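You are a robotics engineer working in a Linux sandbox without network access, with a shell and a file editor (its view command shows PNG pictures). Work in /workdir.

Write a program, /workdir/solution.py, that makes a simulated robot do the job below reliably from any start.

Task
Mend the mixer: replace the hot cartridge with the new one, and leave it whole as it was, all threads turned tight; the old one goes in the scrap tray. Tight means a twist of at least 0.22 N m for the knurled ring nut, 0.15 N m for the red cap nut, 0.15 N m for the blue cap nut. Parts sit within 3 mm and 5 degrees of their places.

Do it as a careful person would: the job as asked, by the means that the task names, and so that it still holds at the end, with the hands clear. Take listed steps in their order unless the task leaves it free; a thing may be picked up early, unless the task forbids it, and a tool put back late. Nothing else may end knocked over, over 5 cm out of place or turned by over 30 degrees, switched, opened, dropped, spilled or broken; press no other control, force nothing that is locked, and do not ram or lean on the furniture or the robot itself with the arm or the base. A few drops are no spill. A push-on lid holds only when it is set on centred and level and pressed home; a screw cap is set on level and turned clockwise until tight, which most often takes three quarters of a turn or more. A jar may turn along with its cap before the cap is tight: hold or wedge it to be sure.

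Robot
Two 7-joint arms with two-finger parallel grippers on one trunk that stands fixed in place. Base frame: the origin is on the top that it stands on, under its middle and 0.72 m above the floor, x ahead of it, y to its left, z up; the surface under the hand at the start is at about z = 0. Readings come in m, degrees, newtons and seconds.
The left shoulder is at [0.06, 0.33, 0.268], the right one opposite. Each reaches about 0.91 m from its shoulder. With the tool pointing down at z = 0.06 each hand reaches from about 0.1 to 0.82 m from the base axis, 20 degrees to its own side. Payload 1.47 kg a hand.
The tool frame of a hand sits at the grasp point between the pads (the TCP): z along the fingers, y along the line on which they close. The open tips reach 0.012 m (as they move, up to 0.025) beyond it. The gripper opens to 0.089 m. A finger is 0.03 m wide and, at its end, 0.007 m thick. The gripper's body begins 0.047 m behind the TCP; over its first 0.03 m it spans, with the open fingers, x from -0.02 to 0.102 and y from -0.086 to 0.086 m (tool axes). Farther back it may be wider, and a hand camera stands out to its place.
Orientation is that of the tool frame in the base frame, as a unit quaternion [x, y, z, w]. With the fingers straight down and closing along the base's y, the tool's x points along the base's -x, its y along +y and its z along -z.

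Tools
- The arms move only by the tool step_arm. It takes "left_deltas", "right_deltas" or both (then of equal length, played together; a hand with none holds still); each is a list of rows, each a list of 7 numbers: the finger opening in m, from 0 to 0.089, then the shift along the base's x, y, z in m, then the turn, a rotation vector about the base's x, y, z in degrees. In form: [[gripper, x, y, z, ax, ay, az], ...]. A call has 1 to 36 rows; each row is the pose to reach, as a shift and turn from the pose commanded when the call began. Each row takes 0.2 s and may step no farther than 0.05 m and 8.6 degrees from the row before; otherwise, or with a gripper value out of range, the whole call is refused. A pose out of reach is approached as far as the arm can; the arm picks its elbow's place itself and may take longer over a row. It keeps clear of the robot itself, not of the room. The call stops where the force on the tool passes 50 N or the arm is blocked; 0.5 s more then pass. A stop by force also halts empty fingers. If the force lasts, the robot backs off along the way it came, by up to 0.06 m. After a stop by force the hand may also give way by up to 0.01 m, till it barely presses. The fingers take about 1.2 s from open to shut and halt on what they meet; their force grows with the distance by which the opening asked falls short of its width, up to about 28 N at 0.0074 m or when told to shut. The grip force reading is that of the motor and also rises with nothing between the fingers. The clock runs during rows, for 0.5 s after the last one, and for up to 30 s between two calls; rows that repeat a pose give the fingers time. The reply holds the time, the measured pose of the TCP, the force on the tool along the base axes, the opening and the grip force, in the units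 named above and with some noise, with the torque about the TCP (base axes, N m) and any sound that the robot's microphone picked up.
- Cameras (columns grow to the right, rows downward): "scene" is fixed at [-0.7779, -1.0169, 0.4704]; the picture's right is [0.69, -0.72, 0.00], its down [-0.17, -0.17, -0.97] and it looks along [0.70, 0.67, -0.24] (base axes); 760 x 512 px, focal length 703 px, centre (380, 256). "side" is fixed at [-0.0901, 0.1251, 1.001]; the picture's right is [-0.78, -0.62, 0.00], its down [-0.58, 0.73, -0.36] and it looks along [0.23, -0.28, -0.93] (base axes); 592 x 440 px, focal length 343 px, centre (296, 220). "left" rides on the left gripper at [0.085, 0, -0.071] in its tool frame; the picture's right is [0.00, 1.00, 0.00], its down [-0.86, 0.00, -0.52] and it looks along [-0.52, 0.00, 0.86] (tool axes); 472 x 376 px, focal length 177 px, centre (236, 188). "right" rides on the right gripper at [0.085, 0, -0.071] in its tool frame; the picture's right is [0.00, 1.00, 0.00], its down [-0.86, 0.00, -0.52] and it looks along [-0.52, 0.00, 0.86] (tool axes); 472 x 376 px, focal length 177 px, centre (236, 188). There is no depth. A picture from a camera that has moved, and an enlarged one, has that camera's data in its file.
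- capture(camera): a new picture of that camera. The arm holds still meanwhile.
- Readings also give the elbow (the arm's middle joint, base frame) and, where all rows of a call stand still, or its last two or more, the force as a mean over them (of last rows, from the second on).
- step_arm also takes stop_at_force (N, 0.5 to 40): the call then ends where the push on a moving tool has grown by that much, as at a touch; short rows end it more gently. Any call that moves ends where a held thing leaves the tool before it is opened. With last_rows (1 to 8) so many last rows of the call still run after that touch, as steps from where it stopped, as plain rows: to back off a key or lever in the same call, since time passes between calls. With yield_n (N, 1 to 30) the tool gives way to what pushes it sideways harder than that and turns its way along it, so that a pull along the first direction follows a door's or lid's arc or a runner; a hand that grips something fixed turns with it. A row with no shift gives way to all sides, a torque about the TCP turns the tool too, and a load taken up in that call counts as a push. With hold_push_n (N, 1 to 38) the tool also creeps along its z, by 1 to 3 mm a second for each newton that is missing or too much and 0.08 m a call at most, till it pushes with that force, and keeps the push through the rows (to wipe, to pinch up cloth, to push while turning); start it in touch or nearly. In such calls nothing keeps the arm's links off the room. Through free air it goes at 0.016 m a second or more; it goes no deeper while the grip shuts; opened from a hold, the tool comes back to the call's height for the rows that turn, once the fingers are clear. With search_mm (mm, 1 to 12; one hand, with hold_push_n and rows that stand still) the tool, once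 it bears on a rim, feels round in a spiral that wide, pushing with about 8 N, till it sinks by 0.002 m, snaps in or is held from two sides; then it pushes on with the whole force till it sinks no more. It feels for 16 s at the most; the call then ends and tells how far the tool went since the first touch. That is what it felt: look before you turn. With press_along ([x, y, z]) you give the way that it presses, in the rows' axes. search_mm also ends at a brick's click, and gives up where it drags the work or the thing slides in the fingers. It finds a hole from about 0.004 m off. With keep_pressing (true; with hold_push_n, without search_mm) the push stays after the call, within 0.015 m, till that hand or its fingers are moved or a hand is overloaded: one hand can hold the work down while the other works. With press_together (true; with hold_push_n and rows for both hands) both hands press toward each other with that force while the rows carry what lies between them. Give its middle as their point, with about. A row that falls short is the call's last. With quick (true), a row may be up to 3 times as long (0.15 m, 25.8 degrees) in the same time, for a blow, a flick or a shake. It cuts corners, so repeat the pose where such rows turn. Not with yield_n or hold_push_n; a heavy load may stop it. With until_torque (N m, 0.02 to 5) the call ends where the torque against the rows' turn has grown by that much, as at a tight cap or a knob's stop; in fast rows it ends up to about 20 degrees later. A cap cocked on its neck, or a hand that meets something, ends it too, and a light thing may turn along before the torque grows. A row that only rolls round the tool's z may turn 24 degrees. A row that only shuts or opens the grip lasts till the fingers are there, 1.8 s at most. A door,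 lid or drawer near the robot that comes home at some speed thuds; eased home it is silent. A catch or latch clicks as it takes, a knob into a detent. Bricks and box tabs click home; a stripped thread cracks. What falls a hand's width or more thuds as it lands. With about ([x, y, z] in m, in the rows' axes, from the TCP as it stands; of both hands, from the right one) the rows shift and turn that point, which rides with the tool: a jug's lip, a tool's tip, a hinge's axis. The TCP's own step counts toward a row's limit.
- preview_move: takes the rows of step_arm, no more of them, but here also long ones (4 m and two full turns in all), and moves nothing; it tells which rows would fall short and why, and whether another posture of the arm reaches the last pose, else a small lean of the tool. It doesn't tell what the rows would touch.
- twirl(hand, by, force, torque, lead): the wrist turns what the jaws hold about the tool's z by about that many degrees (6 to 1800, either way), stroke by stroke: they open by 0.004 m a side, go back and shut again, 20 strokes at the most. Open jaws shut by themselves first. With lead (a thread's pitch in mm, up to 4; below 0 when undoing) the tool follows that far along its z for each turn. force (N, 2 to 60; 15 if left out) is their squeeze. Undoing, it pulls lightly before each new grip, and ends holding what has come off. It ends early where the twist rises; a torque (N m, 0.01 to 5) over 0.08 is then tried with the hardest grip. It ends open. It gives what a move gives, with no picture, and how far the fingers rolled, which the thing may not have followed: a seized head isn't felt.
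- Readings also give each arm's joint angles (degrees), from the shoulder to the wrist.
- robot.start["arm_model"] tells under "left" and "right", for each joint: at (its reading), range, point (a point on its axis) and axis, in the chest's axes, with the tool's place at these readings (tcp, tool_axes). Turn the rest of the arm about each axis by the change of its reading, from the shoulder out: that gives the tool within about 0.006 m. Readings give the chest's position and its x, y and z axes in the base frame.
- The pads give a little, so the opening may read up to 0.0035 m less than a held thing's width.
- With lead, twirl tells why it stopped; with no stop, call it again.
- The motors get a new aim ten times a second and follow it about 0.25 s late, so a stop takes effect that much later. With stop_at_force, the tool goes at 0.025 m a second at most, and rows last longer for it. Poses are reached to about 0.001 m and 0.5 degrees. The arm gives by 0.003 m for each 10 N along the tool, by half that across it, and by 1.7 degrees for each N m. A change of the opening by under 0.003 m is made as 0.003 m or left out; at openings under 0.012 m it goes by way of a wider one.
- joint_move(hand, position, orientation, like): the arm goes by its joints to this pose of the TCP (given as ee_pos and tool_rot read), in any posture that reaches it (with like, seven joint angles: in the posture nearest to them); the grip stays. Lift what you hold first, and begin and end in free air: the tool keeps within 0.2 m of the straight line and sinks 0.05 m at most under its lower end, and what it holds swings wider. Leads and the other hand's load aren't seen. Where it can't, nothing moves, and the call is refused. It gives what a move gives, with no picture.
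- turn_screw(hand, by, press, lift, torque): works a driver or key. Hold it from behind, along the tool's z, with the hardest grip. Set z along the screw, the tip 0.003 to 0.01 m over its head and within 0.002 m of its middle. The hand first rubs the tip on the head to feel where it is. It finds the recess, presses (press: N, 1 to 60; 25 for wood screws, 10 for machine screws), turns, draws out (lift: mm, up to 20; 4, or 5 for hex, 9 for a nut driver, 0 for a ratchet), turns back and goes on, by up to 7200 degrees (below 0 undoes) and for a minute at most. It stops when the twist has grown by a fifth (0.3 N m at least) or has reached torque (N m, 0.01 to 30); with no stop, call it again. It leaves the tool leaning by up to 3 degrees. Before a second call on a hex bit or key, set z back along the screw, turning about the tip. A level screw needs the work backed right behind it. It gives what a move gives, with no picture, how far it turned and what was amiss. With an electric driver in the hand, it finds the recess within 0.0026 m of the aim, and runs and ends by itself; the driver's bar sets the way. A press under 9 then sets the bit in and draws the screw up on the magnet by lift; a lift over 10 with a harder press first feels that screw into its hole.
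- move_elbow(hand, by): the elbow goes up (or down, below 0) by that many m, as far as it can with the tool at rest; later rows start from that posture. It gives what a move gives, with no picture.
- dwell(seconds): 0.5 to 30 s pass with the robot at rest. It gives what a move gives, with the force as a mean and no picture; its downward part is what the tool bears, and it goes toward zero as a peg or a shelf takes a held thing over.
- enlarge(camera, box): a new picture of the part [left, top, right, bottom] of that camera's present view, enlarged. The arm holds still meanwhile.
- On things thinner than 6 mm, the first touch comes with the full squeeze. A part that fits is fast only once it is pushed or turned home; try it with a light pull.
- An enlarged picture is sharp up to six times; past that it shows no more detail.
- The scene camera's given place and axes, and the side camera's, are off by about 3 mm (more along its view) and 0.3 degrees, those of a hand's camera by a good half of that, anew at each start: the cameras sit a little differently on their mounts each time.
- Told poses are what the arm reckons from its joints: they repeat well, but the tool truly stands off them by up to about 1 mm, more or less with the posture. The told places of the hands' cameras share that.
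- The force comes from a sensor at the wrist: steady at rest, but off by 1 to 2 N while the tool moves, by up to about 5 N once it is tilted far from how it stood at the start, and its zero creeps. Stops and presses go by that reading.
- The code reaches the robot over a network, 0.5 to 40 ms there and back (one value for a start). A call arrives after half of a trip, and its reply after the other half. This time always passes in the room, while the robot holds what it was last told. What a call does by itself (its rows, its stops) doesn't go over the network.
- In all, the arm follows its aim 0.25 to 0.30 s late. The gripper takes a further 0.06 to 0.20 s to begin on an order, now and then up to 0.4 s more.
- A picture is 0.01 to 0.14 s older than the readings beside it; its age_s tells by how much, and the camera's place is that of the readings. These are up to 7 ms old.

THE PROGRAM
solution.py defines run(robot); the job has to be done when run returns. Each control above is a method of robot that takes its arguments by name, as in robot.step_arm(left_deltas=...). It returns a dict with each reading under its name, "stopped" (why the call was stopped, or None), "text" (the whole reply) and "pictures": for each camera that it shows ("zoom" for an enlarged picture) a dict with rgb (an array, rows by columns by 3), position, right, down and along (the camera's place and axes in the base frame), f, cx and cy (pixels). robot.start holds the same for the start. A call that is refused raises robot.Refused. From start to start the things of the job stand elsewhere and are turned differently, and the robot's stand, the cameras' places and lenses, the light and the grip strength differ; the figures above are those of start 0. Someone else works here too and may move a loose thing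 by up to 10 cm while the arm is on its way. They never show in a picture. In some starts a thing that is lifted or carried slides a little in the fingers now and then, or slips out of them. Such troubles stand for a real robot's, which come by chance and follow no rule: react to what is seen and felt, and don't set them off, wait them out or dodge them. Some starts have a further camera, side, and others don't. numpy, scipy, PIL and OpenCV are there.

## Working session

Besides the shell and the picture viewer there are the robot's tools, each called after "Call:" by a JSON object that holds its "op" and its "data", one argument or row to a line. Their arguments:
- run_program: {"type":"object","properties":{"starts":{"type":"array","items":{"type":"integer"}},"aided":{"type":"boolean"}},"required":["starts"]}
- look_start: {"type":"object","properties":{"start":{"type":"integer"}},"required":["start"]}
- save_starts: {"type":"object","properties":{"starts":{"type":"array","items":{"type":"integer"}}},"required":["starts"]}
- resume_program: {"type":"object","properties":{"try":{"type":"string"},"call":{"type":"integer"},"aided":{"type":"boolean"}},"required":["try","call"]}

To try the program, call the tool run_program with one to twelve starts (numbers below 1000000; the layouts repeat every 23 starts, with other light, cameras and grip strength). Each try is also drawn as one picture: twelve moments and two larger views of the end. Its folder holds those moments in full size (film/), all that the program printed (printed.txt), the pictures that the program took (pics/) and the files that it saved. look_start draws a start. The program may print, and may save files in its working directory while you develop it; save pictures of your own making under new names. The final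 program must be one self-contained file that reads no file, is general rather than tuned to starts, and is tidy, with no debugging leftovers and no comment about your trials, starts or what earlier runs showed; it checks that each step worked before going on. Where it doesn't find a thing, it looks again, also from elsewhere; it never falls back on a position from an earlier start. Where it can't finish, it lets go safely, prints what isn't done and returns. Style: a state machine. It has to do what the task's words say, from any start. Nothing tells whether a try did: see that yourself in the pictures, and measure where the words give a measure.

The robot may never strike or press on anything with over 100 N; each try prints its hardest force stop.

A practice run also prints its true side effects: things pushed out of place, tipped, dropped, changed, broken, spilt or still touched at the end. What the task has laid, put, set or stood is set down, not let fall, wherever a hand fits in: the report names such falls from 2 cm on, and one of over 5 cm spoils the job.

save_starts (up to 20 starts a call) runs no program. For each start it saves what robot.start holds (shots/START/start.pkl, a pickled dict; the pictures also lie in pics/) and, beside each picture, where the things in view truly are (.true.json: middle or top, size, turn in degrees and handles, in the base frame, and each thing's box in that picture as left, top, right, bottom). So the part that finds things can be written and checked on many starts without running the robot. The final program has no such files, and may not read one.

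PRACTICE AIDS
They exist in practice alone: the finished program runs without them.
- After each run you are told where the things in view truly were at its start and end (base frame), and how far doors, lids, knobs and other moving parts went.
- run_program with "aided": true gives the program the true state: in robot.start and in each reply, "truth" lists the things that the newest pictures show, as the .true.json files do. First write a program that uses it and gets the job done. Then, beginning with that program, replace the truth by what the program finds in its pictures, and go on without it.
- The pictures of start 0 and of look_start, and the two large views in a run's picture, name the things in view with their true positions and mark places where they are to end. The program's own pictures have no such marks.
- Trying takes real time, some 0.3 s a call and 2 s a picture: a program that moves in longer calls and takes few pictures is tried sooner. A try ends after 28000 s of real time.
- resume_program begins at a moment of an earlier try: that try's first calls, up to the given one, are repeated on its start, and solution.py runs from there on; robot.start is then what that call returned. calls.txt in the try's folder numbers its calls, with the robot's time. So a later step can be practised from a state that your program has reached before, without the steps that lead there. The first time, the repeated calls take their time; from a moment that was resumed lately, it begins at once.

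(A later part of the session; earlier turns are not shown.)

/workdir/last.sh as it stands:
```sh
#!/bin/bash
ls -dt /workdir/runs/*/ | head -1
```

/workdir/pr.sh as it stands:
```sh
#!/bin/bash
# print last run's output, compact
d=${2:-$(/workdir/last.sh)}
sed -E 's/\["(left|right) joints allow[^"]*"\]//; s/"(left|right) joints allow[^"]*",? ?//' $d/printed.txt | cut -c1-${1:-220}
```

```bash
cd /workdir; ./pr.sh 430 | sed 's/ q=\[[^]]*\]//; s/; the commanded pose now lies.*got//; s/T tap lever .0.043, 0.225, 0.089. -90.0 0//' | grep -v 'step_[19] '
```

```text
  #2 step_3 r t=169.4 p=[0.0661, 0.2179, 0.148] F=[0.1, 0.0, -0.6] Mz=0.02 o=0.0228 g=28.2   
  #4 step_11 r t=172.4 p=[0.0653, 0.2187, 0.1267] F=[0.0, 4.1, -1.9] Mz=0.04 o=0.0228 g=28.1 {'stop_at_force': 3} stopped in row 9 (right hand): the force on the tool changed by as much as was asked 
      T red cap nut [0.065, 0.225, 0.11] -8.0 0
      T red cap nut [0.065, 0.225, 0.11] -8.0 0
  #8 step_7 r t=176.8 p=[0.0698, 0.2208, 0.1288] F=[-1.7, -2.4, -0.2] Mz=0.05 o=0.0224 g=27.5   
TW 0 0.055 -90      T red cap nut [0.065, 0.225, 0.11] -65.0 0
TW 1 0.011 -90      T red cap nut [0.065, 0.225, 0.109] -119.0 0
TW 2 0.005 -90      T red cap nut [0.065, 0.225, 0.109] -174.0 0
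TW 3 0.016 -90      T red cap nut [0.065, 0.225, 0.109] 131.0 0
TW 4 0.051 -90      T red cap nut [0.065, 0.225, 0.109] 76.0 0
TW 5 0.006 -90      T red cap nut [0.065, 0.225, 0.109] 21.0 0
TW 6 0.018 -90      T red cap nut [0.065, 0.225, 0.108] -33.0 0
TW 7 0.006 -90      T red cap nut [0.065, 0.225, 0.108] -88.0 0
TW 8 0.017 -90      T red cap nut [0.065, 0.225, 0.108] -144.0 0
TW 9 0.065 -90      T red cap nut [0.065, 0.225, 0.108] 160.0 0
TW 10 0.069 -90      T red cap nut [0.065, 0.225, 0.108] 105.0 0
TW 11 0.062 -90      T red cap nut [0.065, 0.225, 0.107] 50.0 0
TW 12 0.052 -90      T red cap nut [0.065, 0.225, 0.107] -5.0 0
TW 13 0.053 -90      T red cap nut [0.065, 0.225, 0.107] -61.0 0
TW 14 0.037 -90      T red cap nut [0.065, 0.225, 0.107] -115.0 0
TW 15 0.024 -90      T red cap nut [0.065, 0.225, 0.107] -170.0 0
TW 16 0.038 -90      T red cap nut [0.065, 0.225, 0.106] 135.0 0
TW 17 0.06 -90      T red cap nut [0.065, 0.225, 0.106] 79.0 0
TW 18 0.019 -90      T red cap nut [0.065, 0.225, 0.106] 23.0 0
TW 19 -0.116 -76      T red cap nut [0.065, 0.225, 0.106] -10.0 0
  #88 step_5 r t=311.1 p=[0.0703, 0.2202, 0.1279] F=[-0.1, -0.2, -0.5] Mz=0.01 o=0.0316 g=0.0   
  #89 dwell r t=312.2 p=[0.0705, 0.2205, 0.1285] F=[0.0, -0.4, -0.6] Mz=0.01 o=0.0316 g=0.0   
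TW free 0.007520000000000001
  #91 dwell r t=314.4 p=[0.0703, 0.2202, 0.1284] F=[-0.7, -2.1, -0.1] Mz=0.04 o=0.0228 g=27.8   
TW0 0.02404000000000001
  #92 step_4 r t=315.8 p=[0.0701, 0.2197, 0.1282] F=[-0.6, -1.0, 0.0] Mz=0.2 o=0.0228 g=27.9   
TW 0 0.191 -39      T red cap nut [0.065, 0.225, 0.106] -14.0 0
  #94 step_4 r t=317.2 p=[0.0697, 0.2192, 0.1282] F=[-0.1, -0.4, -0.4] Mz=0.26 o=0.0228 g=28.3   
TW 1 0.257 -44      T red cap nut [0.065, 0.225, 0.106] -19.0 0
  #96 step_4 r t=318.6 p=[0.0688, 0.2188, 0.1282] F=[-0.9, -0.4, -0.4] Mz=0.35 o=0.0228 g=27.7   
TW 2 0.343 -49   T tap lever [0.043, 0.225, 0.089] -91.0 0   T red cap nut [0.065, 0.225, 0.106] -21.0 0
  #98 step_4 r t=320.0 p=[0.0682, 0.2183, 0.1283] F=[-1.5, -1.5, 0.3] Mz=0.34 o=0.0232 g=27.8   
TW 3 0.324 -54   T tap lever [0.043, 0.225, 0.089] -91.0 0   T red cap nut [0.065, 0.225, 0.106] -22.0 0
  #100 step_4 r t=321.5 p=[0.0677, 0.2179, 0.1281] F=[-1.0, -1.5, 0.3] Mz=0.27 o=0.0236 g=27.8   
TW 4 0.258 -59   T tap lever [0.043, 0.225, 0.089] -91.0 0   T red cap nut [0.065, 0.225, 0.106] -22.0 0
  #102 step_4 r t=322.9 p=[0.0669, 0.2177, 0.1279] F=[-1.3, -1.1, -0.2] Mz=0.18 o=0.024 g=28.0   
TW 5 0.168 -64   T tap lever [0.043, 0.225, 0.089] -91.0 0   T red cap nut [0.065, 0.225, 0.106] -22.0 0
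  #104 step_4 r t=324.3 p=[0.0664, 0.2175, 0.1282] F=[-1.1, 0.0, -0.4] Mz=0.16 o=0.024 g=27.8   
TW 6 0.152 -69   T tap lever [0.043, 0.225, 0.089] -91.0 0   T red cap nut [0.065, 0.225, 0.106] -22.0 0
  #106 step_4 r t=325.7 p=[0.0658, 0.2174, 0.1279] F=[-0.9, -0.7, -0.1] Mz=0.13 o=0.0236 g=27.0   
TW 7 0.122 -75   T tap lever [0.043, 0.225, 0.089] -91.0 0   T red cap nut [0.065, 0.225, 0.106] -22.0 0
  #108 step_4 r t=327.1 p=[0.0652, 0.2168, 0.1278] F=[-1.0, -1.4, 0.3] Mz=0.11 o=0.0232 g=27.9   
TW 8 0.101 -80   T tap lever [0.043, 0.225, 0.089] -91.0 0   T red cap nut [0.065, 0.225, 0.106] -22.0 0
  #110 step_4 r t=328.6 p=[0.0647, 0.2173, 0.128] F=[-1.2, 0.7, -0.3] Mz=0.02 o=0.0228 g=27.9   
TW 9 0.011 -85   T tap lever [0.043, 0.225, 0.089] -91.0 0   T red cap nut [0.065, 0.225, 0.106] -22.0 0
  #112 step_4 r t=330.0 p=[0.0641, 0.217, 0.1279] F=[-1.1, -0.1, 0.1] Mz=0.17 o=0.0228 g=28.4   
TW 10 0.161 -89   T tap lever [0.043, 0.225, 0.089] -91.0 0   T red cap nut [0.065, 0.225, 0.106] -22.0 0
```

```bash
cd /workdir && ls && wc -l src/*.py *.py && cat src/a_geometry.py src/b_model.py
```

```text
dev.py
e1.py
e2.py
e3.py
exp_base.py
geo.py
kin.py
last.sh
lib.py
mk.sh
mont.py
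off.py
ov.py
pics
pr.sh
runs
shots
solution.py
src
start0
summ.py
t1.py
topview.py
v
  128 src/a_geometry.py
  142 src/b_model.py
  263 src/c_arm.py
   79 src/d_parts.py
   39 dev.py
   34 e1.py
   37 e2.py
   29 e3.py
  114 exp_base.py
   21 geo.py
   24 kin.py
   38 lib.py
   16 mont.py
   18 off.py
   24 ov.py
  680 solution.py
   14 summ.py
   11 t1.py
   14 topview.py
 1725 total
"""Mend the mixer: swap the hot cartridge and put every part back as it was.

The program is a state machine (class Mender, at the end). Under it lie, in this order: geometry,
a model of the arms and of the bench to plan clear moves with, the arm's moves, and vision.
Lengths are in m, angles in degrees, forces in N; places are in the robot's base frame.
"""
import enum
from dataclasses import dataclass, replace

import cv2
import numpy as np
from scipy.spatial.transform import Rotation

# ---------------------------------------------------------------------------------- geometry

UP = np.array([0.0, 0.0, 1.0])


def vec(*parts):
    return np.hstack(parts).astype(float)


def length(v):
    return np.linalg.norm(v, axis=-1)


def unit(v):
    return v / length(v)[..., None]


def heading(yaw):
    """The level unit vector at this angle from the base's x."""
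    return vec(np.cos(np.radians(yaw)), np.sin(np.radians(yaw)), 0)


def bearing(v):
    return np.degrees(np.arctan2(v[..., 1], v[..., 0]))


def wrap(angle):
    return (angle + 180.0) % 360.0 - 180.0


def turn(rotation_vector):
    return Rotation.from_rotvec(rotation_vector, degrees=True).as_matrix()


def turn_between(start, end):
    """The rotation vector that takes one orientation to another."""
    return Rotation.from_matrix(end @ np.swapaxes(start, -1, -2)).as_rotvec(degrees=True)


def attitude(yaw, tilt=0.0):
    """Fingers down, the camera's side toward yaw, and the hand leaning to that side by tilt."""
    return turn(UP * yaw) @ np.diag([1.0, -1.0, -1.0]) @ turn(vec(0, -tilt, 0))


@dataclass(frozen=True)
class Pose:
    at: np.ndarray
    axes: np.ndarray

    def moved(self, shift):
        return Pose(self.at + shift, self.axes)

    def raised(self, height):
        return self.moved(UP * height)

    def turned(self, rotation_vector, about):
        rotation = turn(rotation_vector)
        return Pose(about + rotation @ (self.at - about), rotation @ self.axes)

    def toward(self, other, share):
        rotation = turn(turn_between(self.axes, other.axes) * share)
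        return Pose(self.at + (other.at - self.at) * share, rotation @ self.axes)

    def apart(self, other):
        """How far off another pose is, with a degree counted as a millimetre."""
        return np.hypot(length(other.at - self.at), length(turn_between(self.axes, other.axes)) / 1000)

    def world(self, local):
        return self.at + local @ self.axes.T

    def local(self, world):
        return (world - self.at) @ self.axes

    def carrying(self, other):
        """The pose of something that has the other pose in this frame."""
        return Pose(self.world(other.at), self.axes @ other.axes)

    def inverse(self):
        return Pose(-self.at @ self.axes, self.axes.T)


class Cylinder:
    def __init__(self, start, end, radius):
        self.middle, self.axis = (start + end) / 2, unit(end - start)
        self.half, self.radius = length(end - start) / 2, radius

    def distance(self, points):
        offset = points - self.middle
        along = offset @ self.axis
        side = length(offset - along[..., None] * self.axis) - self.radius
        end = np.abs(along) - self.half
        outside = np.hypot(np.maximum(side, 0), np.maximum(end, 0))
        return outside + np.minimum(np.maximum(side, end), 0)


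class Block:
    """A convex solid, given by a point on each face and that face's outward direction."""

    def __init__(self, faces):
        self.normals = unit(np.array([normal for _, normal in faces], float))
        self.levels = np.sum(self.normals * np.array([point for point, _ in faces]), axis=1)

    def distance(self, points):
        return np.max(points @ self.normals.T - self.levels, axis=-1)


def box(middle, size, yaw=0.0):
    return Block([(middle + sign * axis * extent / 2, sign * axis)
                  for axis, extent in zip(turn(UP * yaw).T, size) for sign in (-1, 1)])


def post(place, radius, top):
    return Cylinder(vec(place[:2], -0.05), vec(place[:2], top), radius)


# ---------------------------------------------------------------------------- the robot's body

SIDE = {"left": -1, "right": 1}
LINK_OFFSETS = np.array([[0, 0, 0], [0, 0, 0], [0, 0, .293], [.0525, 0, 0], [-.0775, 0, .3425],
                         [0, 0, 0], [-.076, 0, .097]])
FLANGE_TO_TCP = 0.15
JOINT_LOW = np.array([-167, -108, -167, 8, -167, -87, -167.0])
JOINT_HIGH = np.array([167, 110, 167, 173, 167, 170, 167.0])
LINK_BALLS = {  # joint: balls (x, y, z, radius) that cover the link which it turns, on the right arm
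    0: [(0, 0, -.06, .05), (0, 0, 0, .054)],
    1: [(0, .07, 0, .05), (0, .07, .07, .05), (0, .03, .13, .05), (0, 0, .18, .048)],
    2: [(0, -.015, -.06, .048), (0, -.05, -.02, .048), (.0525, -.065, 0, .048)],
    3: [(0, 0, 0, .048), (-.06, 0, .015, .048), (-.0775, 0, .07, .046), (-.0775, 0, .13, .044),
        (-.0775, 0, .19, .042)],
    4: [(0, -.025, -.11, .042), (0, -.065, -.06, .038), (0, -.065, 0, .04), (0, 0, 0, .042)],
    5: [(-.038, 0, 0, .042), (-.076, 0, -.02, .042), (-.076, 0, .03, .042), (-.076, 0, .075, .04)],
}
POLE = [Cylinder(vec(0, 0, .05), vec(-.2, 0, .77), .027), box(vec(-.17, 0, .82), (.2, .16, .2))]
FEET = [post(vec(0, 0), .052, .06), box(vec(-.018, 0, .098), (.186, .052, .022)),
        post(vec(.06, .33), .064, .012), post(vec(.06, -.33), .064, .012)]


def shoulder(hand):
    return vec(.06, -.33 * SIDE[hand], .268)


def column(hand):
    return post(shoulder(hand), .046, .2)


def link_frames(hand, postures):
    """For each joint and then the tool: its places and axes in these postures."""
    angles = np.radians(np.atleast_2d(postures))
    at = np.tile(shoulder(hand), (len(angles), 1))
    axes = np.tile(np.eye(3), (len(angles), 1, 1))
    frames = []
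    for joint, offset in enumerate(LINK_OFFSETS):
        at = at + axes @ offset
        axes = axes @ Rotation.from_rotvec(angles[:, [joint]] * joint_axis(hand, joint)).as_matrix()
        frames.append((at, axes))
    return frames + [(at + axes @ (UP * FLANGE_TO_TCP), axes @ np.diag([-1.0, -1.0, 1.0]))]


def joint_axis(hand, joint):
    return vec(0, 1, 0) if joint % 2 else UP * SIDE[hand]


def tool_pose(hand, posture):
    at, axes = link_frames(hand, posture)[-1]
    return Pose(at[0], axes[0])


def solve_postures(hand, poses, seeds=None):
    """Elbow-up joint angles for each of the poses, and which of the poses they do reach."""
    goal_at, goal_axes = np.array([p.at for p in poses]), np.array([p.axes for p in poses])
    if seeds is None:
        way = bearing(goal_at - goal_axes[:, :, 2] * .25 - shoulder(hand))
        seeds = np.tile([0, 5, 0, 110, 0, 65, 0.0], (len(poses), 1))
        seeds[:, 0] = SIDE[hand] * way
        seeds[:, 6] = SIDE[hand] * wrap(way - bearing(goal_axes[:, :, 1]) - 90)
    postures = np.clip(seeds * np.ones((len(poses), 1)), JOINT_LOW, JOINT_HIGH)
    ease = np.tile([1, 1, .15, 1, 1, 1, 1], (len(poses), 1))
    for _ in range(40):
        frames = link_frames(hand, postures)
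        at, axes = frames[-1]
        miss = np.hstack([goal_at - at, .3 * np.radians(turn_between(axes, goal_axes))])
        jacobian = np.empty((len(poses), 6, 7))
        for joint, (origin, frame) in enumerate(frames[:7]):
            axis = frame @ joint_axis(hand, joint)
            jacobian[:, :, joint] = np.hstack([np.cross(axis, at - origin), .3 * axis])
        jacobian *= ease[:, None, :]
        normal = jacobian @ jacobian.transpose(0, 2, 1) + 2e-5 * np.eye(6)
        step = (jacobian.transpose(0, 2, 1) @ np.linalg.solve(normal, miss[..., None]))[..., 0]
        step = np.degrees(step * ease)
        wanted = postures + step / np.maximum(1, np.abs(step).max(axis=1, keepdims=True) / 15)
        postures = np.clip(wanted, JOINT_LOW, JOINT_HIGH)
        ease[wanted != postures] *= .5
    return postures, length(miss) < 2e-4


def tip_reach(opening):
    """How far the finger tips stand out beyond the TCP."""
    return np.sqrt(.055 ** 2 - (opening / 2 - .009) ** 2) - .030


def grip_pose(point, yaw, tilt, width, shift=0.0):
    """The pose in which the edge of the finger tips, shift from its middle, lies at the point."""
    axes = attitude(yaw, tilt)
    return Pose(point - axes @ vec(shift, 0, tip_reach(width)), axes)


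def finger_balls(opening):
    tip, half = tip_reach(opening), opening / 2
    balls = []
    for side in (-1, 1):
        for x in np.linspace(-.0125, .0125, 5):
            balls += [(x, side * (half + .0035), tip - back, .0035) for back in (.0035, .009)]
        for x in (-.01, 0, .01):
            balls += [(x, side * (half + .007), tip - back, .007) for back in (.017, .028, .04)]
    return np.array(balls)


def palm_balls(opening):
    tip, half = tip_reach(opening), opening / 2
    knuckle = vec(0, half + .036, tip - .075)
    balls = [(.091, 0, -.085, .019), (.072, 0, -.1, .013), (.05, 0, -.118, .013)]
    balls += [(-.045, y, z, .014) for y in (-.012, .012) for z in (-.09, -.11)]
    for side in (-1, 1):
        for start in (vec(0, half + .016, tip - .045), vec(0, .035, -.09)):
            balls += [vec(point * (1, side, 1), .011) for point in np.linspace(start, knuckle, 4)]
        for z, thick, wide in ((-.06, .016, .038), (-.085, .018, .037), (-.11, .021, .034), (-.137, .023, .03)):
            balls += [(x * thick, side * y * wide, z, .014) for x, y in ((1, .3), (.6, 1), (-.6, 1), (-1, .3))]
    return np.array(balls)


def placed(balls, at, axes):
    """Balls that ride on a frame, for each of that frame's places."""
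    centres = at[:, None, :] + balls[:, :3] @ axes.transpose(0, 2, 1)
    return np.concatenate([centres, np.broadcast_to(balls[:, 3:], centres.shape[:2] + (1,))], axis=2)


def arm_balls(hand, frames, joints):
    mirror = vec(1, SIDE[hand], 1, 1)
    return np.concatenate([placed(np.array(LINK_BALLS[j]) * mirror, *frames[j]) for j in joints], axis=1)


class Balls:
    def __init__(self, balls):
        self.balls = balls

    def distance(self, points):
        centres = self.balls[:, :3]
        square = np.sum(points ** 2, -1)[..., None] - 2 * points @ centres.T + np.sum(centres ** 2, -1)
        return np.min(np.sqrt(np.maximum(square, 0)) - self.balls[:, 3], axis=-1)


def gap(balls, solids):
    """The least distance between any of the balls and any of the solids, for each set of balls."""
    gaps = [np.min(solid.distance(balls[..., :3]) - balls[..., 3], axis=-1) for solid in solids]
    return np.min(gaps + [np.ones(balls.shape[:-2])], axis=0)
```

```bash
cd /workdir && cat src/c_arm.py src/d_parts.py
```

```text
# ------------------------------------------------------------------------------ the arms' moves

WIDE_OPEN = 0.089
MAX_ROWS = 36
ROW_TURN, ROW_ROLL = 8.4, 20.0
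FINGER_ROOM, PALM_ROOM, LINK_ROOM, BODY_ROOM = .001, .005, .02, .021
TRAVEL_ROOM = .018


class Setback(Exception):
    """A step has not gone as it should."""


class Declined(Setback):
    """The robot has refused a call."""


class Slipped(Setback):
    """What the hand held has left it."""


@dataclass(frozen=True)
class Load:
    part: "Part"
    pose: Pose      # of the part, in the tool's frame
    width: float    # where the fingers hold it


class Rig:
    """The robot, its newest readings, and the solids that stand in its way, by name."""

    def __init__(self, robot):
        self.robot, self.reading = robot, robot.start
        self.solids = {"table": [Block([(vec(0, 0, 0), UP)])], "robot's feet": FEET}
        self.arms = {hand: Arm(self, hand) for hand in SIDE}
        self.dice = np.random.default_rng(0)

    def call(self, control, **arguments):
        try:
            return getattr(self.robot, control)(**arguments)
        except self.robot.Refused as refusal:
            raise Declined(f"{control} was refused: {refusal}") from refusal

    def move(self, control, **arguments):
        self.reading = self.call(control, **arguments)
        return self.reading["stopped"]


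class Arm:
    def __init__(self, rig, hand):
        self.rig, self.hand = rig, hand
        self.grip = WIDE_OPEN
        self.load = None
        self.aim = self.pose    # the pose last commanded, from which rows count

    def read(self, name):
        return np.array(self.rig.reading[f"{self.hand}_{name}"], float)

    @property
    def pose(self):
        return Pose(self.read("ee_pos"), Rotation.from_quat(self.read("tool_rot")).as_matrix())

    @property
    def posture(self):
        return self.read("joint angles")

    @property
    def opening(self):
        return float(np.clip(self.read("opening"), 0, WIDE_OPEN))

    @property
    def force(self):
        return self.read("ft_force")

    @property
    def other(self):
        return self.rig.arms["left" if self.hand == "right" else "right"]

    def twist(self, about):
        """The torque on the tool about the upright line through a point."""
        return self.read("moment")[2] + np.cross(self.pose.at - about, self.force)[2]

    def balls(self):
        frames = link_frames(self.hand, self.posture)
        tool = np.vstack([finger_balls(self.opening), palm_balls(self.opening)])
        return np.vstack([arm_balls(self.hand, frames, LINK_BALLS)[0], placed(tool, *frames[-1])[0][::3]])

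    # Planning

    def slack(self, postures, opening, ignore=(), room=0.0):
        """How much more room than it needs the arm has in each posture: below 0 it is too near."""
        frames = link_frames(self.hand, postures)
        tips = finger_balls(opening)
        if self.load and room:
            tips = np.vstack([tips, self.load.part.balls(self.load.pose)])
        fingers, palm = placed(tips, *frames[-1]), placed(palm_balls(opening), *frames[-1])
        links = arm_balls(self.hand, frames, (2, 3, 4, 5))
        whole = np.concatenate([fingers[:, ::3], palm, links], axis=1)
        things = [s for name, solids in self.rig.solids.items() if name not in ignore for s in solids]
        body = POLE + [column("left"), column("right"), Balls(self.other.balls())]
        own = arm_balls(self.hand, frames, (0, 1))
        outer = np.concatenate([palm, links[:, -8:]], axis=1)
        folded = length(outer[:, :, None, :3] - own[:, None, :, :3]) - outer[:, :, None, 3] - own[:, None, :, 3]
        return np.min([gap(fingers, things) - max(FINGER_ROOM, room), gap(palm, things) - max(PALM_ROOM, room),
                       gap(links, things) - LINK_ROOM, gap(whole, body) - BODY_ROOM - room / 2,
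                       folded.min(axis=(1, 2)) - BODY_ROOM], axis=0)

    def slack_at(self, poses, opening, ignore=(), room=0.0):
        """The same for poses of the tool; far below 0 where a pose is out of reach."""
        postures, reached = solve_postures(self.hand, poses)
        slack = np.full(len(poses), -1.0)
        if reached.any():
            slack[reached] = self.slack(postures[reached], opening, ignore, room)
        return slack

    def route(self, goal):
        """Postures that lead to the goal with the whole arm and its load clear of everything."""
        start = self.posture
        least = min(0, *self.slack(np.array([start, goal]), self.opening, room=TRAVEL_ROOM)) - .002

        def clear(a, b):
            steps = np.linspace(a, b, int(np.abs(a - b).max() / 2.5) + 2)
            return self.slack(steps, self.opening, room=TRAVEL_ROOM).min() >= least

        if clear(start, goal):
            return [goal]
        from_start, from_goal = [], []
        for spread in (8, 14, 20, 30, 45):
            shares = self.rig.dice.uniform(0, 1, (150, 1))
            vias = start + (goal - start) * shares + self.rig.dice.normal(0, spread, (150, 7))
            vias = np.clip(vias, JOINT_LOW, JOINT_HIGH)
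            vias = vias[self.slack(vias, self.opening, room=2 * TRAVEL_ROOM) >= 0]
            for via in sorted(vias, key=lambda v: length(v - start) + length(v - goal))[:15]:
                out, back = clear(start, via), clear(via, goal)
                if out and back:
                    return [via, goal]
                for other in (from_goal if out else from_start if back else [])[-4:]:
                    if clear(via, other):
                        return [via, other, goal] if out else [other, via, goal]
                if out or back:
                    (from_start if out else from_goal).append(via)
        raise Setback(f"the {self.hand} arm finds no clear way")

    def legs(self, start, end):
        """The way between two postures, cut into legs along which the tool goes nearly straight."""
        track = link_frames(self.hand, np.linspace(start, end, 13))[-1][0]
        bow = length(track - np.linspace(track[0], track[-1], 13)).max()
        sag = min(track[0, 2], track[-1, 2]) - track[:, 2].min()
        if bow < .12 and sag < .025 and np.abs(end - start).max() < 150:
            return [end]
        middle = (start + end) / 2
        return self.legs(start, middle) + self.legs(middle, end)

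    # Moving

    def move(self, control, **arguments):
        stopped = self.rig.move(control, **arguments)
        if self.load and ("left the tool" in (stopped or "") or not self.holds(self.load.width)):
            self.aim = self.pose
            raise Slipped(f"the {self.load.part.name} slipped from the fingers")
        return stopped

    def holds(self, width):
        return width - min(.0045, width / 2) < self.opening < width + .003

    def take_posture(self, goal):
        """Goes through free air to a posture, or at least to the pose that the tool has in it."""
        for _ in range(6):
            way = []
            for via in self.route(goal):
                way += self.legs(way[-1] if way else self.posture, via)
            while way:
                posture = way.pop(0)
                if not self.swing(posture):
                    if np.abs(posture - self.posture).max() > 40:
                        way[:0] = [(self.posture + posture) / 2, posture]
                        continue
                    self.trace(posture)
                if way and np.abs(posture - self.posture).max() > 20:
                    break
            else:
                return
        raise Setback(f"the {self.hand} arm does not get through")

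    def swing(self, posture):
        """Moves the joints straight to a posture. Near its own body the robot declines to."""
        pose = tool_pose(self.hand, posture)
        try:
            stopped = self.move("joint_move", hand=self.hand, position=pose.at.tolist(), like=posture.tolist(),
                                orientation=Rotation.from_matrix(pose.axes).as_quat().tolist())
        except Declined:
            return False
        self.aim = self.pose if stopped else pose
        if stopped:
            raise Setback(stopped)
        return True

    def trace(self, posture):
        """Takes the tool along the way that it would go if the joints went straight to a posture."""
        poses = [self.aim]
        for step in np.linspace(self.posture, posture, 4)[1:]:
            poses += self.line(poses[-1], tool_pose(self.hand, step), .035)
        stopped = self.play([(pose, self.grip) for pose in poses[1:]])
        if stopped:
            raise Setback(stopped)

    def travel(self, pose):
        """Goes through free air to a pose."""
        postures, reached = solve_postures(self.hand, [pose])
        if not reached[0]:
            raise Setback(f"the {self.hand} arm does not reach there")
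        self.take_posture(postures[0])

    def rows(self, steps, about=None):
        """The rows of step_arm for steps of (pose, opening)."""
        start = self.aim
        point = start.local(start.at if about is None else about)
        return [vec(opening, pose.world(point) - start.world(point), turn_between(start.axes, pose.axes)).tolist()
                for pose, opening in steps]

    def play(self, steps, about=None, **options):
        """Runs through the steps in one call. Tells why it stopped, or None."""
        options[f"{self.hand}_deltas"] = self.rows(steps, about)
        if about is not None:
            options["about"] = (about - self.aim.at).tolist()
        track = [self.aim] + [pose for pose, _ in steps]
        stopped = self.move("step_arm", **options)
        self.aim, self.grip = steps[-1]
        if stopped and "row's line" in stopped:
            track = [a.toward(b, share) for a, b in zip(track, track[1:]) for share in np.linspace(0, 1, 11)]
            self.aim = min(track, key=self.pose.apart)
        elif stopped or "hold_push_n" in options or self.pose.apart(self.aim) > .012:
            self.aim = self.pose
        return stopped

    def line(self, start, end, stride):
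        count = max(length(end.at - start.at) / stride, length(turn_between(start.axes, end.axes)) / ROW_TURN)
        count = max(1, int(np.ceil(count)))
        return [start.toward(end, (k + 1) / count) for k in range(count)]

    def glide(self, pose, stride=.025, **options):
        """Goes straight to a pose, stride a row. Tells why it stopped, or None."""
        poses = self.line(self.aim, pose, stride)
        for first in range(0, len(poses), MAX_ROWS):
            stopped = self.play([(p, self.grip) for p in poses[first:first + MAX_ROWS]], **options)
            if stopped:
                return stopped
        return None

    def go(self, pose):
        """Goes straight to a pose through free air."""
        if self.glide(pose) or self.pose.apart(pose) > .004:
            raise Setback(f"the {self.hand} hand did not get where it was sent")

        self.grip = opening
        self.move("step_arm", **{f"{self.hand}_deltas": [[opening, 0, 0, 0, 0, 0, 0]]})

    def let_go(self, opening):
        self.load = None
        self.set_grip(opening)


# ------------------------------------------------------------------------ the mixer and its parts


@dataclass(eq=False)
class Part:
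    """A round part. Its own frame lies in the middle of its foot, with z along its axis."""
    name: str
    radius: float
    height: float
    seat: float             # the height of its foot when it is in place on the valve
    hold: float             # how far above its foot the finger tips take it
    width: float            # its width there
    tight: float = 0.0      # the twist that its thread needs, in N m
    rod: float = 0.0        # how far a rod stands out from its axis, along its x
    pose: Pose = None       # where it was last seen or put

    def balls(self, pose):
        inset = min(self.radius, self.height / 2)
        count = int(np.ceil((self.height - 2 * inset) / self.radius)) + 1
        balls = [(0, 0, z, self.radius + .002) for z in np.linspace(inset, self.height - inset, count)]
        balls += [(x, 0, self.height / 2, .005) for x in np.arange(self.rod, self.radius, -.008)]
        balls = np.array(balls)
        return np.column_stack([pose.world(balls[:, :3]), balls[:, 3]])

    def solids(self):
        solids = [Cylinder(self.pose.at, self.pose.world(UP * self.height), self.radius + .002)]
        if self.rod:
            solids.append(Cylinder(*self.pose.world(np.array([[0, 0, .009], [self.rod, 0, .009]])), .006))
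        return solids


def standing(foot, yaw=0.0):
    return Pose(foot, turn(UP * yaw))


def make_parts():
    return (Part("red cap nut", .012, .016, .098, .0065, .024, tight=.15),
            Part("lever", .014, .018, .080, .008, .028, rod=.058),
            Part("shroud", .023, .036, .044, .016, .046),
            Part("ring nut", .019, .026, .045, .009, .038, tight=.22),
            Part("old cartridge", .01, .078, .030, .051, .008),
            Part("new cartridge", .01, .078, .030, .051, .008))


VALVE_SPACING = .15
CAP_TOP, STEM_TOP, NECK_TOP, FLANGE_TOP, PLATE_TOP = .114, .108, .059, .044, .008


def mixer_solids(mixer):
    """The fixed bulk of the mixer. Its frame lies under the hot valve, with -y toward the cold one."""
    middle, cold = -VALVE_SPACING / 2, mixer.world(vec(0, -VALVE_SPACING, 0))
    spout = mixer.world(np.array([[0, 0, .028], [.13, 0, .028], [.168, -.04, .028], [.168, -.1, .028],
                                  [.14, -.128, .028], [.088, -.128, .028]]) + vec(0, middle, 0))
    return [box(mixer.world(vec(0, middle, 0)), (.134, .274, 2 * PLATE_TOP), bearing(mixer.axes[:, 0])),
            post(mixer.at, .024, FLANGE_TOP), post(cold, .024, .08), post(cold, .0145, CAP_TOP),
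            Cylinder(cold + UP * .089, cold + mixer.axes @ vec(-.058, 0, .089), .004),
            Cylinder(mixer.at + UP * .028, cold + UP * .028, .012),
            Cylinder(spout[0], spout[0] + mixer.axes[:, 0] * .055, .015),
            *(Cylinder(a, b, .011) for a, b in zip(spout, spout[1:]))]


def bench_limits(mixer):
    """Bounds that keep the arms over the bench and off the walls round it."""
    middle = mixer.world(vec(0, -VALVE_SPACING / 2, 0))
    return [Block([(middle + mixer.axes @ edge, -(mixer.axes @ edge))])
            for edge in (vec(.6, 0, 0), vec(0, .71, 0), vec(0, -.9, 0))]


LEAFLET_WIDTH, LEAFLET_DEPTH, LEAFLET_HEIGHT = .42, .193, .265


def leaflet_solid(foot, spare=.008):
    """The leaflet's stand. The frame lies in the middle of its lower edge, with x toward its back."""
    side, top = LEAFLET_WIDTH / 2 + spare, LEAFLET_HEIGHT + spare
    faces = [(vec(-spare, 0, 0), vec(-LEAFLET_HEIGHT, 0, .18)), (vec(LEAFLET_DEPTH + spare, 0, 0), vec(1, 0, 0)),
             (vec(0, side, 0), vec(0, 1, 0)), (vec(0, -side, 0), vec(0, -1, 0)), (UP * top, UP)]
    return Block([(foot.world(point), foot.axes @ normal) for point, normal in faces])
```

```bash
cd /workdir && cat mk.sh dev.py off.py e2.py e3.py last.sh pr.sh mont.py geo.py
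```

```text
#!/bin/bash
cd /workdir; cat src/[a-d]_*.py dev.py "$@" > solution.py
import time as _time
np.set_printoptions(precision=4,suppress=True,linewidth=200)
LOG=[True]
_call=Rig.call
def _logged(self,control,**k):
    t=_time.time()
    self.n=getattr(self,'n',0)+1
    r=_call(self,control,**k)
    if LOG[0] and control in('step_arm','joint_move','dwell','twirl'):
        h=k.get('hand') or ('left' if 'left_deltas' in k else 'right')
        rows=k.get(h+'_deltas',[])
        opt={a:b for a,b in k.items() if a in('stop_at_force','until_torque','hold_push_n','search_mm')}
        ex=[l for l in r['text'].split('\n') if not l.startswith(('left','right','time','chest','stopped'))]
        print(f"  #{self.n} {control[:5]}{len(rows) or ''} {h[0]} t={r['time']} p={r[h+'_ee_pos']} F={r[h+'_ft_force']} Mz={r[h+'_moment'][2]} o={r[h+'_opening']} g={r[h+'_finger_force']} q={[round(x) for x in r[h+'_joint angles']]} {opt or ''} {r['stopped'] or ''} {ex or ''}")
    return r
Rig.call=_logged
def truth_of(rig,cam='right'):
    return rig.call('capture',camera=cam)['truth']
def show_truth(rig,cam='right'):
    for t in truth_of(rig,cam):
        if 'centre' in t and t['name'] not in('leaflet','scrap tray'): print('   T',t['name'],t['centre'],t['yaw'],t['tilt'])
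def truth_setup(rig):
    T={t['name']:t for t in rig.robot.start.get('truth') or truth_of(rig)}
    if 'red cap nut' not in T or 'leaflet' not in T: T.update({t['name']:t for t in truth_of(rig,'scene')+truth_of(rig,'side')})
    b=T['blue cap nut']['centre']
    mixer=standing(vec(b[0],b[1]+.15,0))
    rig.solids['mixer']=mixer_solids(mixer);rig.solids['walls']=bench_limits(mixer)
    rig.solids['stack']=[post(mixer.at,.024,.08),post(mixer.at,.015,.118)]
    L=T['leaflet'];yaw=L['yaw']+90
    rig.solids['leaflet']=[leaflet_solid(standing(vec(L['centre'][:2],0)-heading(yaw)*.0965,yaw))]
    rig.solids['tray']=[box(mixer.at+vec(.17,-.375,0),(.104,.134,.064))]
    if 'new cartridge' in T: rig.solids['new']=[post(vec(T['new cartridge']['centre']),.012,.08)]
    return mixer,T
def zoom_at(rig,cam,X,rad):
    p=rig.call('capture',camera=cam)['pictures'][cam]
    d=np.array(X)-p['position'];z=d@p['along']
    u,v=p['cx']+p['f']*d@p['right']/z, p['cy']+p['f']*d@p['down']/z
    H,W=p['rgb'].shape[:2];k=rad*p['f']/z
    return rig.call('enlarge',camera=cam,box=[max(0,int(u-k*1.3)),max(0,int(v-k)),min(W,int(u+k*1.3)),min(H,int(v+k))])
import pickle,json,glob,time,sys
np=__import__('numpy');np.set_printoptions(precision=4,suppress=True,linewidth=200)
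for f in sorted(glob.glob('src/[a-d]_*.py')): exec(open(f).read())
class Fake:
    class Refused(Exception): pass
    def __init__(s,k): s.start=pickle.load(open(f'shots/{k}/start.pkl','rb'))
def things(k):
    T={}
    for f in glob.glob(f'shots/{k}/pics/*.true.json'):
        for t in json.load(open(f))['things']: T[t['name']]=t
    return T
def rig_for(k):
    rig=Rig(Fake(k));T=things(k)
    mixer=standing(vec(T['red cap nut']['centre'][:2],0))
    rig.solids['mixer']=mixer_solids(mixer);rig.solids['walls']=bench_limits(mixer)
    L=T['leaflet'];yaw=L['yaw']+90
    rig.solids['leaflet']=[leaflet_solid(standing(vec(L['centre'][:2],0)-heading(yaw)*.0965,yaw))]
    return rig,mixer,T
def arc(a,V,z,w,y0,y1,tilt,g,step=8.4):
    n=int(np.ceil(abs(y1-y0)/step))
    return [(grip_pose(V+UP*z,y,tilt,w),g) for y in np.linspace(y0,y1,n+1)[1:]]
def stroke(a,V,z,w,y0,y1,tilt):
    P=lambda y:grip_pose(V+UP*z,y,tilt,w)
    return [(P(y0),w+.008),(P(y0),0)]+arc(a,V,z,w,y0,y1,tilt,0)+[(P(y1),0),(P(y1),w+.008)]+arc(a,V,z,w,y1,y0,tilt,w+.008)
def pull(a,w):
    a.set_grip(0);p=a.pose;f=a.force[2]
    st=a.glide(p.raised(.006),.002,stop_at_force=6)
    print('PULL',st,a.pose.at[2]-p.at[2],a.force[2]-f)
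    return not st and a.force[2]-f>-2.5
def run(robot):
    rig=Rig(robot);mixer,T=truth_setup(rig);V=mixer.at;a=rig.arms['right'];l=a.other
    for m in (a,l): m.glide(Pose(vec(m.pose.at[:2],.40),m.pose.axes))
    l.take_posture(vec(-160,25,0,70,0,85,l.posture[6]))
    cap=make_parts()[0];w=cap.width;z=.1045;tilt=18
    a.set_grip(w+.014)
    a.travel(grip_pose(V+UP*.14,-75,tilt,w))
    V=V+vec(.0015,-.002,0)
    st=[(grip_pose(V+UP*zz,-75,tilt,w),a.grip) for zz in(.13,z)]+arc(a,V,z,w,-75,-100,tilt,a.grip,5)
    r=rig.call('preview_move',right_deltas=a.rows(st));print(r.keys(),r['text'])
    for y in(-75,-95,-35,-95,-35):
        g=grip_pose(V+UP*z,y,tilt,w);a.settle(g);p0=a.pose;f0=a.force
        a.set_grip(0);rig.move('dwell',seconds=.5);n=g.axes[:,1]
        d=(a.pose.at-g.at)@n
        print('CENTRE',y,'meas',d,'from p0',(a.pose.at-p0.at)@n,'F',(a.force-f0)@n,'true',(mixer.at-V)@n,'o',a.opening)
        a.set_grip(w+.012)
    V=mixer.at
    a.settle(grip_pose(V+UP*z,-95,tilt,w))
    for k in range(16):
        a.play(stroke(a,V,z,w,-95,-35,tilt),about=V+UP*z)
        if k%4==3: show_truth(rig)
    for k in range(6):
        if pull(a,w): break
        a.set_grip(w+.008);a.settle(grip_pose(V+UP*z,-95,tilt,w))
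        a.play(stroke(a,V,z,w,-95,-35,tilt),about=V+UP*z)
    show_truth(rig)
def arc(V,z,w,y0,y1,tilt,g,step=8.4):
    n=int(np.ceil(abs(y1-y0)/step))
    return [(grip_pose(V+UP*z,y,tilt,w),g) for y in np.linspace(y0,y1,n+1)[1:]]
def cap_truth(rig):
    for t in truth_of(rig):
        if t['name'] in('red cap nut','tap lever') and t['centre'][1]>.15: print('   T',t['name'],t['centre'],t['yaw'],t['tilt'],end='')
    print()
def run(robot):
    rig=Rig(robot);mixer,T=truth_setup(rig);V=mixer.at+vec(-.0007,0,0);a=rig.arms['right'];a.grip=0
    w=.024;z=.1045;tilt=18
    P=lambda y,zz=z:grip_pose(V+UP*zz,y,tilt,w)
    a.glide(P(-95,z+.02));a.glide(P(-75,z+.02));a.glide(P(-75,z+.012))
    a.glide(P(-75,z-.01),.002,stop_at_force=3);cap_truth(rig)
    if a.pose.at[2]>P(-75).at[2]+.003:
        a.play([(a.aim,0)]*3,hold_push_n=8,search_mm=4,press_along=[0,0,-1]);cap_truth(rig)
    a.set_grip(w+.008);cap_truth(rig)
    y=-75
    for k in range(24):
        a.play(arc(V,z,w,y+.01,-35,tilt,w+.008)+[(P(-35),w+.008),(P(-35),0)],about=V+UP*z)
        st=a.play(arc(V,z,w,-35,-90,tilt,0)+[(P(-90),0)]*2,about=V+UP*z,until_torque=.15)
        y=bearing(a.aim.axes[:,0])
        print('TW',k,round(a.twist(V),3),round(y),end='');cap_truth(rig)
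        if st: break
        a.set_grip(w+.008)
    a.set_grip(w+.008);a.play(arc(V,z,w,y+.01,-35,tilt,w+.008));rig.move('dwell',seconds=.5);print('TW free',a.twist(V));a.set_grip(0)
    rig.move('dwell',seconds=.5);print('TW0',a.twist(V))
    for k in range(11):
        a.play([(P(-40-5*k),0)]*4,about=V+UP*z)
        print('TW',k,round(a.twist(V),3),round(bearing(a.pose.axes[:,0])),end='');cap_truth(rig)
#!/bin/bash
ls -dt /workdir/runs/*/ | head -1
#!/bin/bash
# print last run's output, compact
d=${2:-$(/workdir/last.sh)}
sed -E 's/\["(left|right) joints allow[^"]*"\]//; s/"(left|right) joints allow[^"]*",? ?//' $d/printed.txt | cut -c1-${1:-220}
import sys,numpy as np
from PIL import Image,ImageDraw
def montage(items,out,cols,w,h):
    rows=(len(items)+cols-1)//cols
    M=Image.new('RGB',(cols*w,rows*h))
    for k,(im,l) in enumerate(items):
        if isinstance(im,str): im=Image.open(im).convert('RGB')
        elif isinstance(im,np.ndarray): im=Image.fromarray(im)
        s=min(w/im.width,h/im.height)
        im=im.resize((int(im.width*s),int(im.height*s)),Image.LANCZOS)
        ImageDraw.Draw(im).text((3,3),str(l),fill=(255,255,0))
        M.paste(im,((k%cols)*w,(k//cols)*h))
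    M.save(out)
if __name__=='__main__':
    out,cols,w,h=sys.argv[1],int(sys.argv[2]),int(sys.argv[3]),int(sys.argv[4])
    montage([(f,f[-28:]) for f in sys.argv[5:]],out,cols,w,h)
import json,numpy as np,cv2
from PIL import Image
def load(path):
    p=json.load(open(path.replace('.png','.json')))
    for k in('position','right','down','along'):p[k]=np.array(p[k])
    p['rgb']=np.array(Image.open(path).convert('RGB'))
    return p
def proj(p,X):
    d=np.asarray(X,float)-p['position']
    z=d@p['along']
    return np.stack([p['cx']+p['f']*(d@p['right'])/z, p['cy']+p['f']*(d@p['down'])/z],-1)
def ray(p,u,v):
    d=p['along']+p['right']*(u-p['cx'])/p['f']+p['down']*(v-p['cy'])/p['f']
    return d/np.linalg.norm(d)
def onz(p,u,v,z):
    d=ray(p,u,v);return p['position']+d*(z-p['position'][2])/d[2]
def tri(obs):
    A=np.zeros((3,3));b=np.zeros(3)
    for p,u,v in obs:
        d=ray(p,u,v);M=np.eye(3)-np.outer(d,d);A+=M;b+=M@p['position']
    return np.linalg.solve(A,b)
```

```bash
cd /workdir && python3 mont.py v/s0.png 2 760 512 start0/pics/000_scene.png start0/pics/000_side.png start0/pics/000_left.png start0/pics/000_right.png; cat shots/2/pics/000_side.true.json | head -c 3500; ls runs
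```

```text
{"time_s": 0.0, "things": [{"name": "new cartridge", "centre": [0.223, 0.264, 0.039], "size": [0.02, 0.02, 0.078], "yaw": -115.0, "tilt": 0, "foot_top_z": [0.0, 0.078], "box": [328, 209, 338, 239]}, {"name": "chrome shroud", "centre": [0.065, 0.225, 0.062], "size": [0.046, 0.046, 0.036], "yaw": -90.0, "tilt": 0, "foot_top_z": [0.044, 0.08], "box": [260, 245, 285, 272]}, {"name": "tap lever", "centre": [0.043, 0.225, 0.089], "size": [0.028, 0.072, 0.018], "yaw": -90.0, "tilt": 0, "foot_top_z": [0.08, 0.098], "box": [258, 242, 280, 256]}, {"name": "chrome shroud", "centre": [0.065, 0.075, 0.062], "size": [0.046, 0.046, 0.036], "yaw": -90.0, "tilt": 0, "foot_top_z": [0.044, 0.08], "box": [298, 302, 325, 332]}, {"name": "tap lever", "centre": [0.043, 0.075, 0.089], "size": [0.028, 0.072, 0.018], "yaw": -90.0, "tilt": 0, "foot_top_z": [0.08, 0.098], "box": [290, 301, 320, 318]}, {"name": "red cap nut", "centre": [0.065, 0.225, 0.106], "size": [0.024, 0.024, 0.016], "yaw": -90.0, "tilt": 0, "foot_top_z": [0.098, 0.114], "box": [265, 235, 278, 249]}, {"name": "blue cap nut", "centre": [0.065, 0.075, 0.106], "size": [0.024, 0.024, 0.016], "yaw": -90.0, "tilt": 0, "foot_top_z": [0.098, 0.114], "box": [305, 293, 319, 309]}, {"name": "scrap", "top": [0.235, -0.15, 0.004], "size": [0.124, 0.094], "yaw": -90.0}, {"name": "leaflet", "centre": [0.38, 0.167, 0.133], "size": [0.42, 0.193, 0.265], "yaw": -88.0, "tilt": 0, "foot_top_z": [0.0, 0.265], "box": [328, 74, 563, 335]}, {"name": "scrap tray", "centre": [0.235, -0.15, 0.015], "size": [0.13, 0.1, 0.03], "yaw": -90.0, "tilt": 0, "foot_top_z": [0.0, 0.03], "box": [423, 347, 520, 405]}]}003_start11
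003_start6
004_start1
004_start16
004_start18
004_start19
004_start24
004_start27
004_start4
004_start47
004_start7
004_start9
005_start2
006_start2
007_start2
008_start0
008_start2
009_start7
010_start7
011_start7
012_start7
013_start7
014_start7
015_start7
016_start2
017_start2
018_start2
019_start2
020_start2
021_start2
022_start2
```

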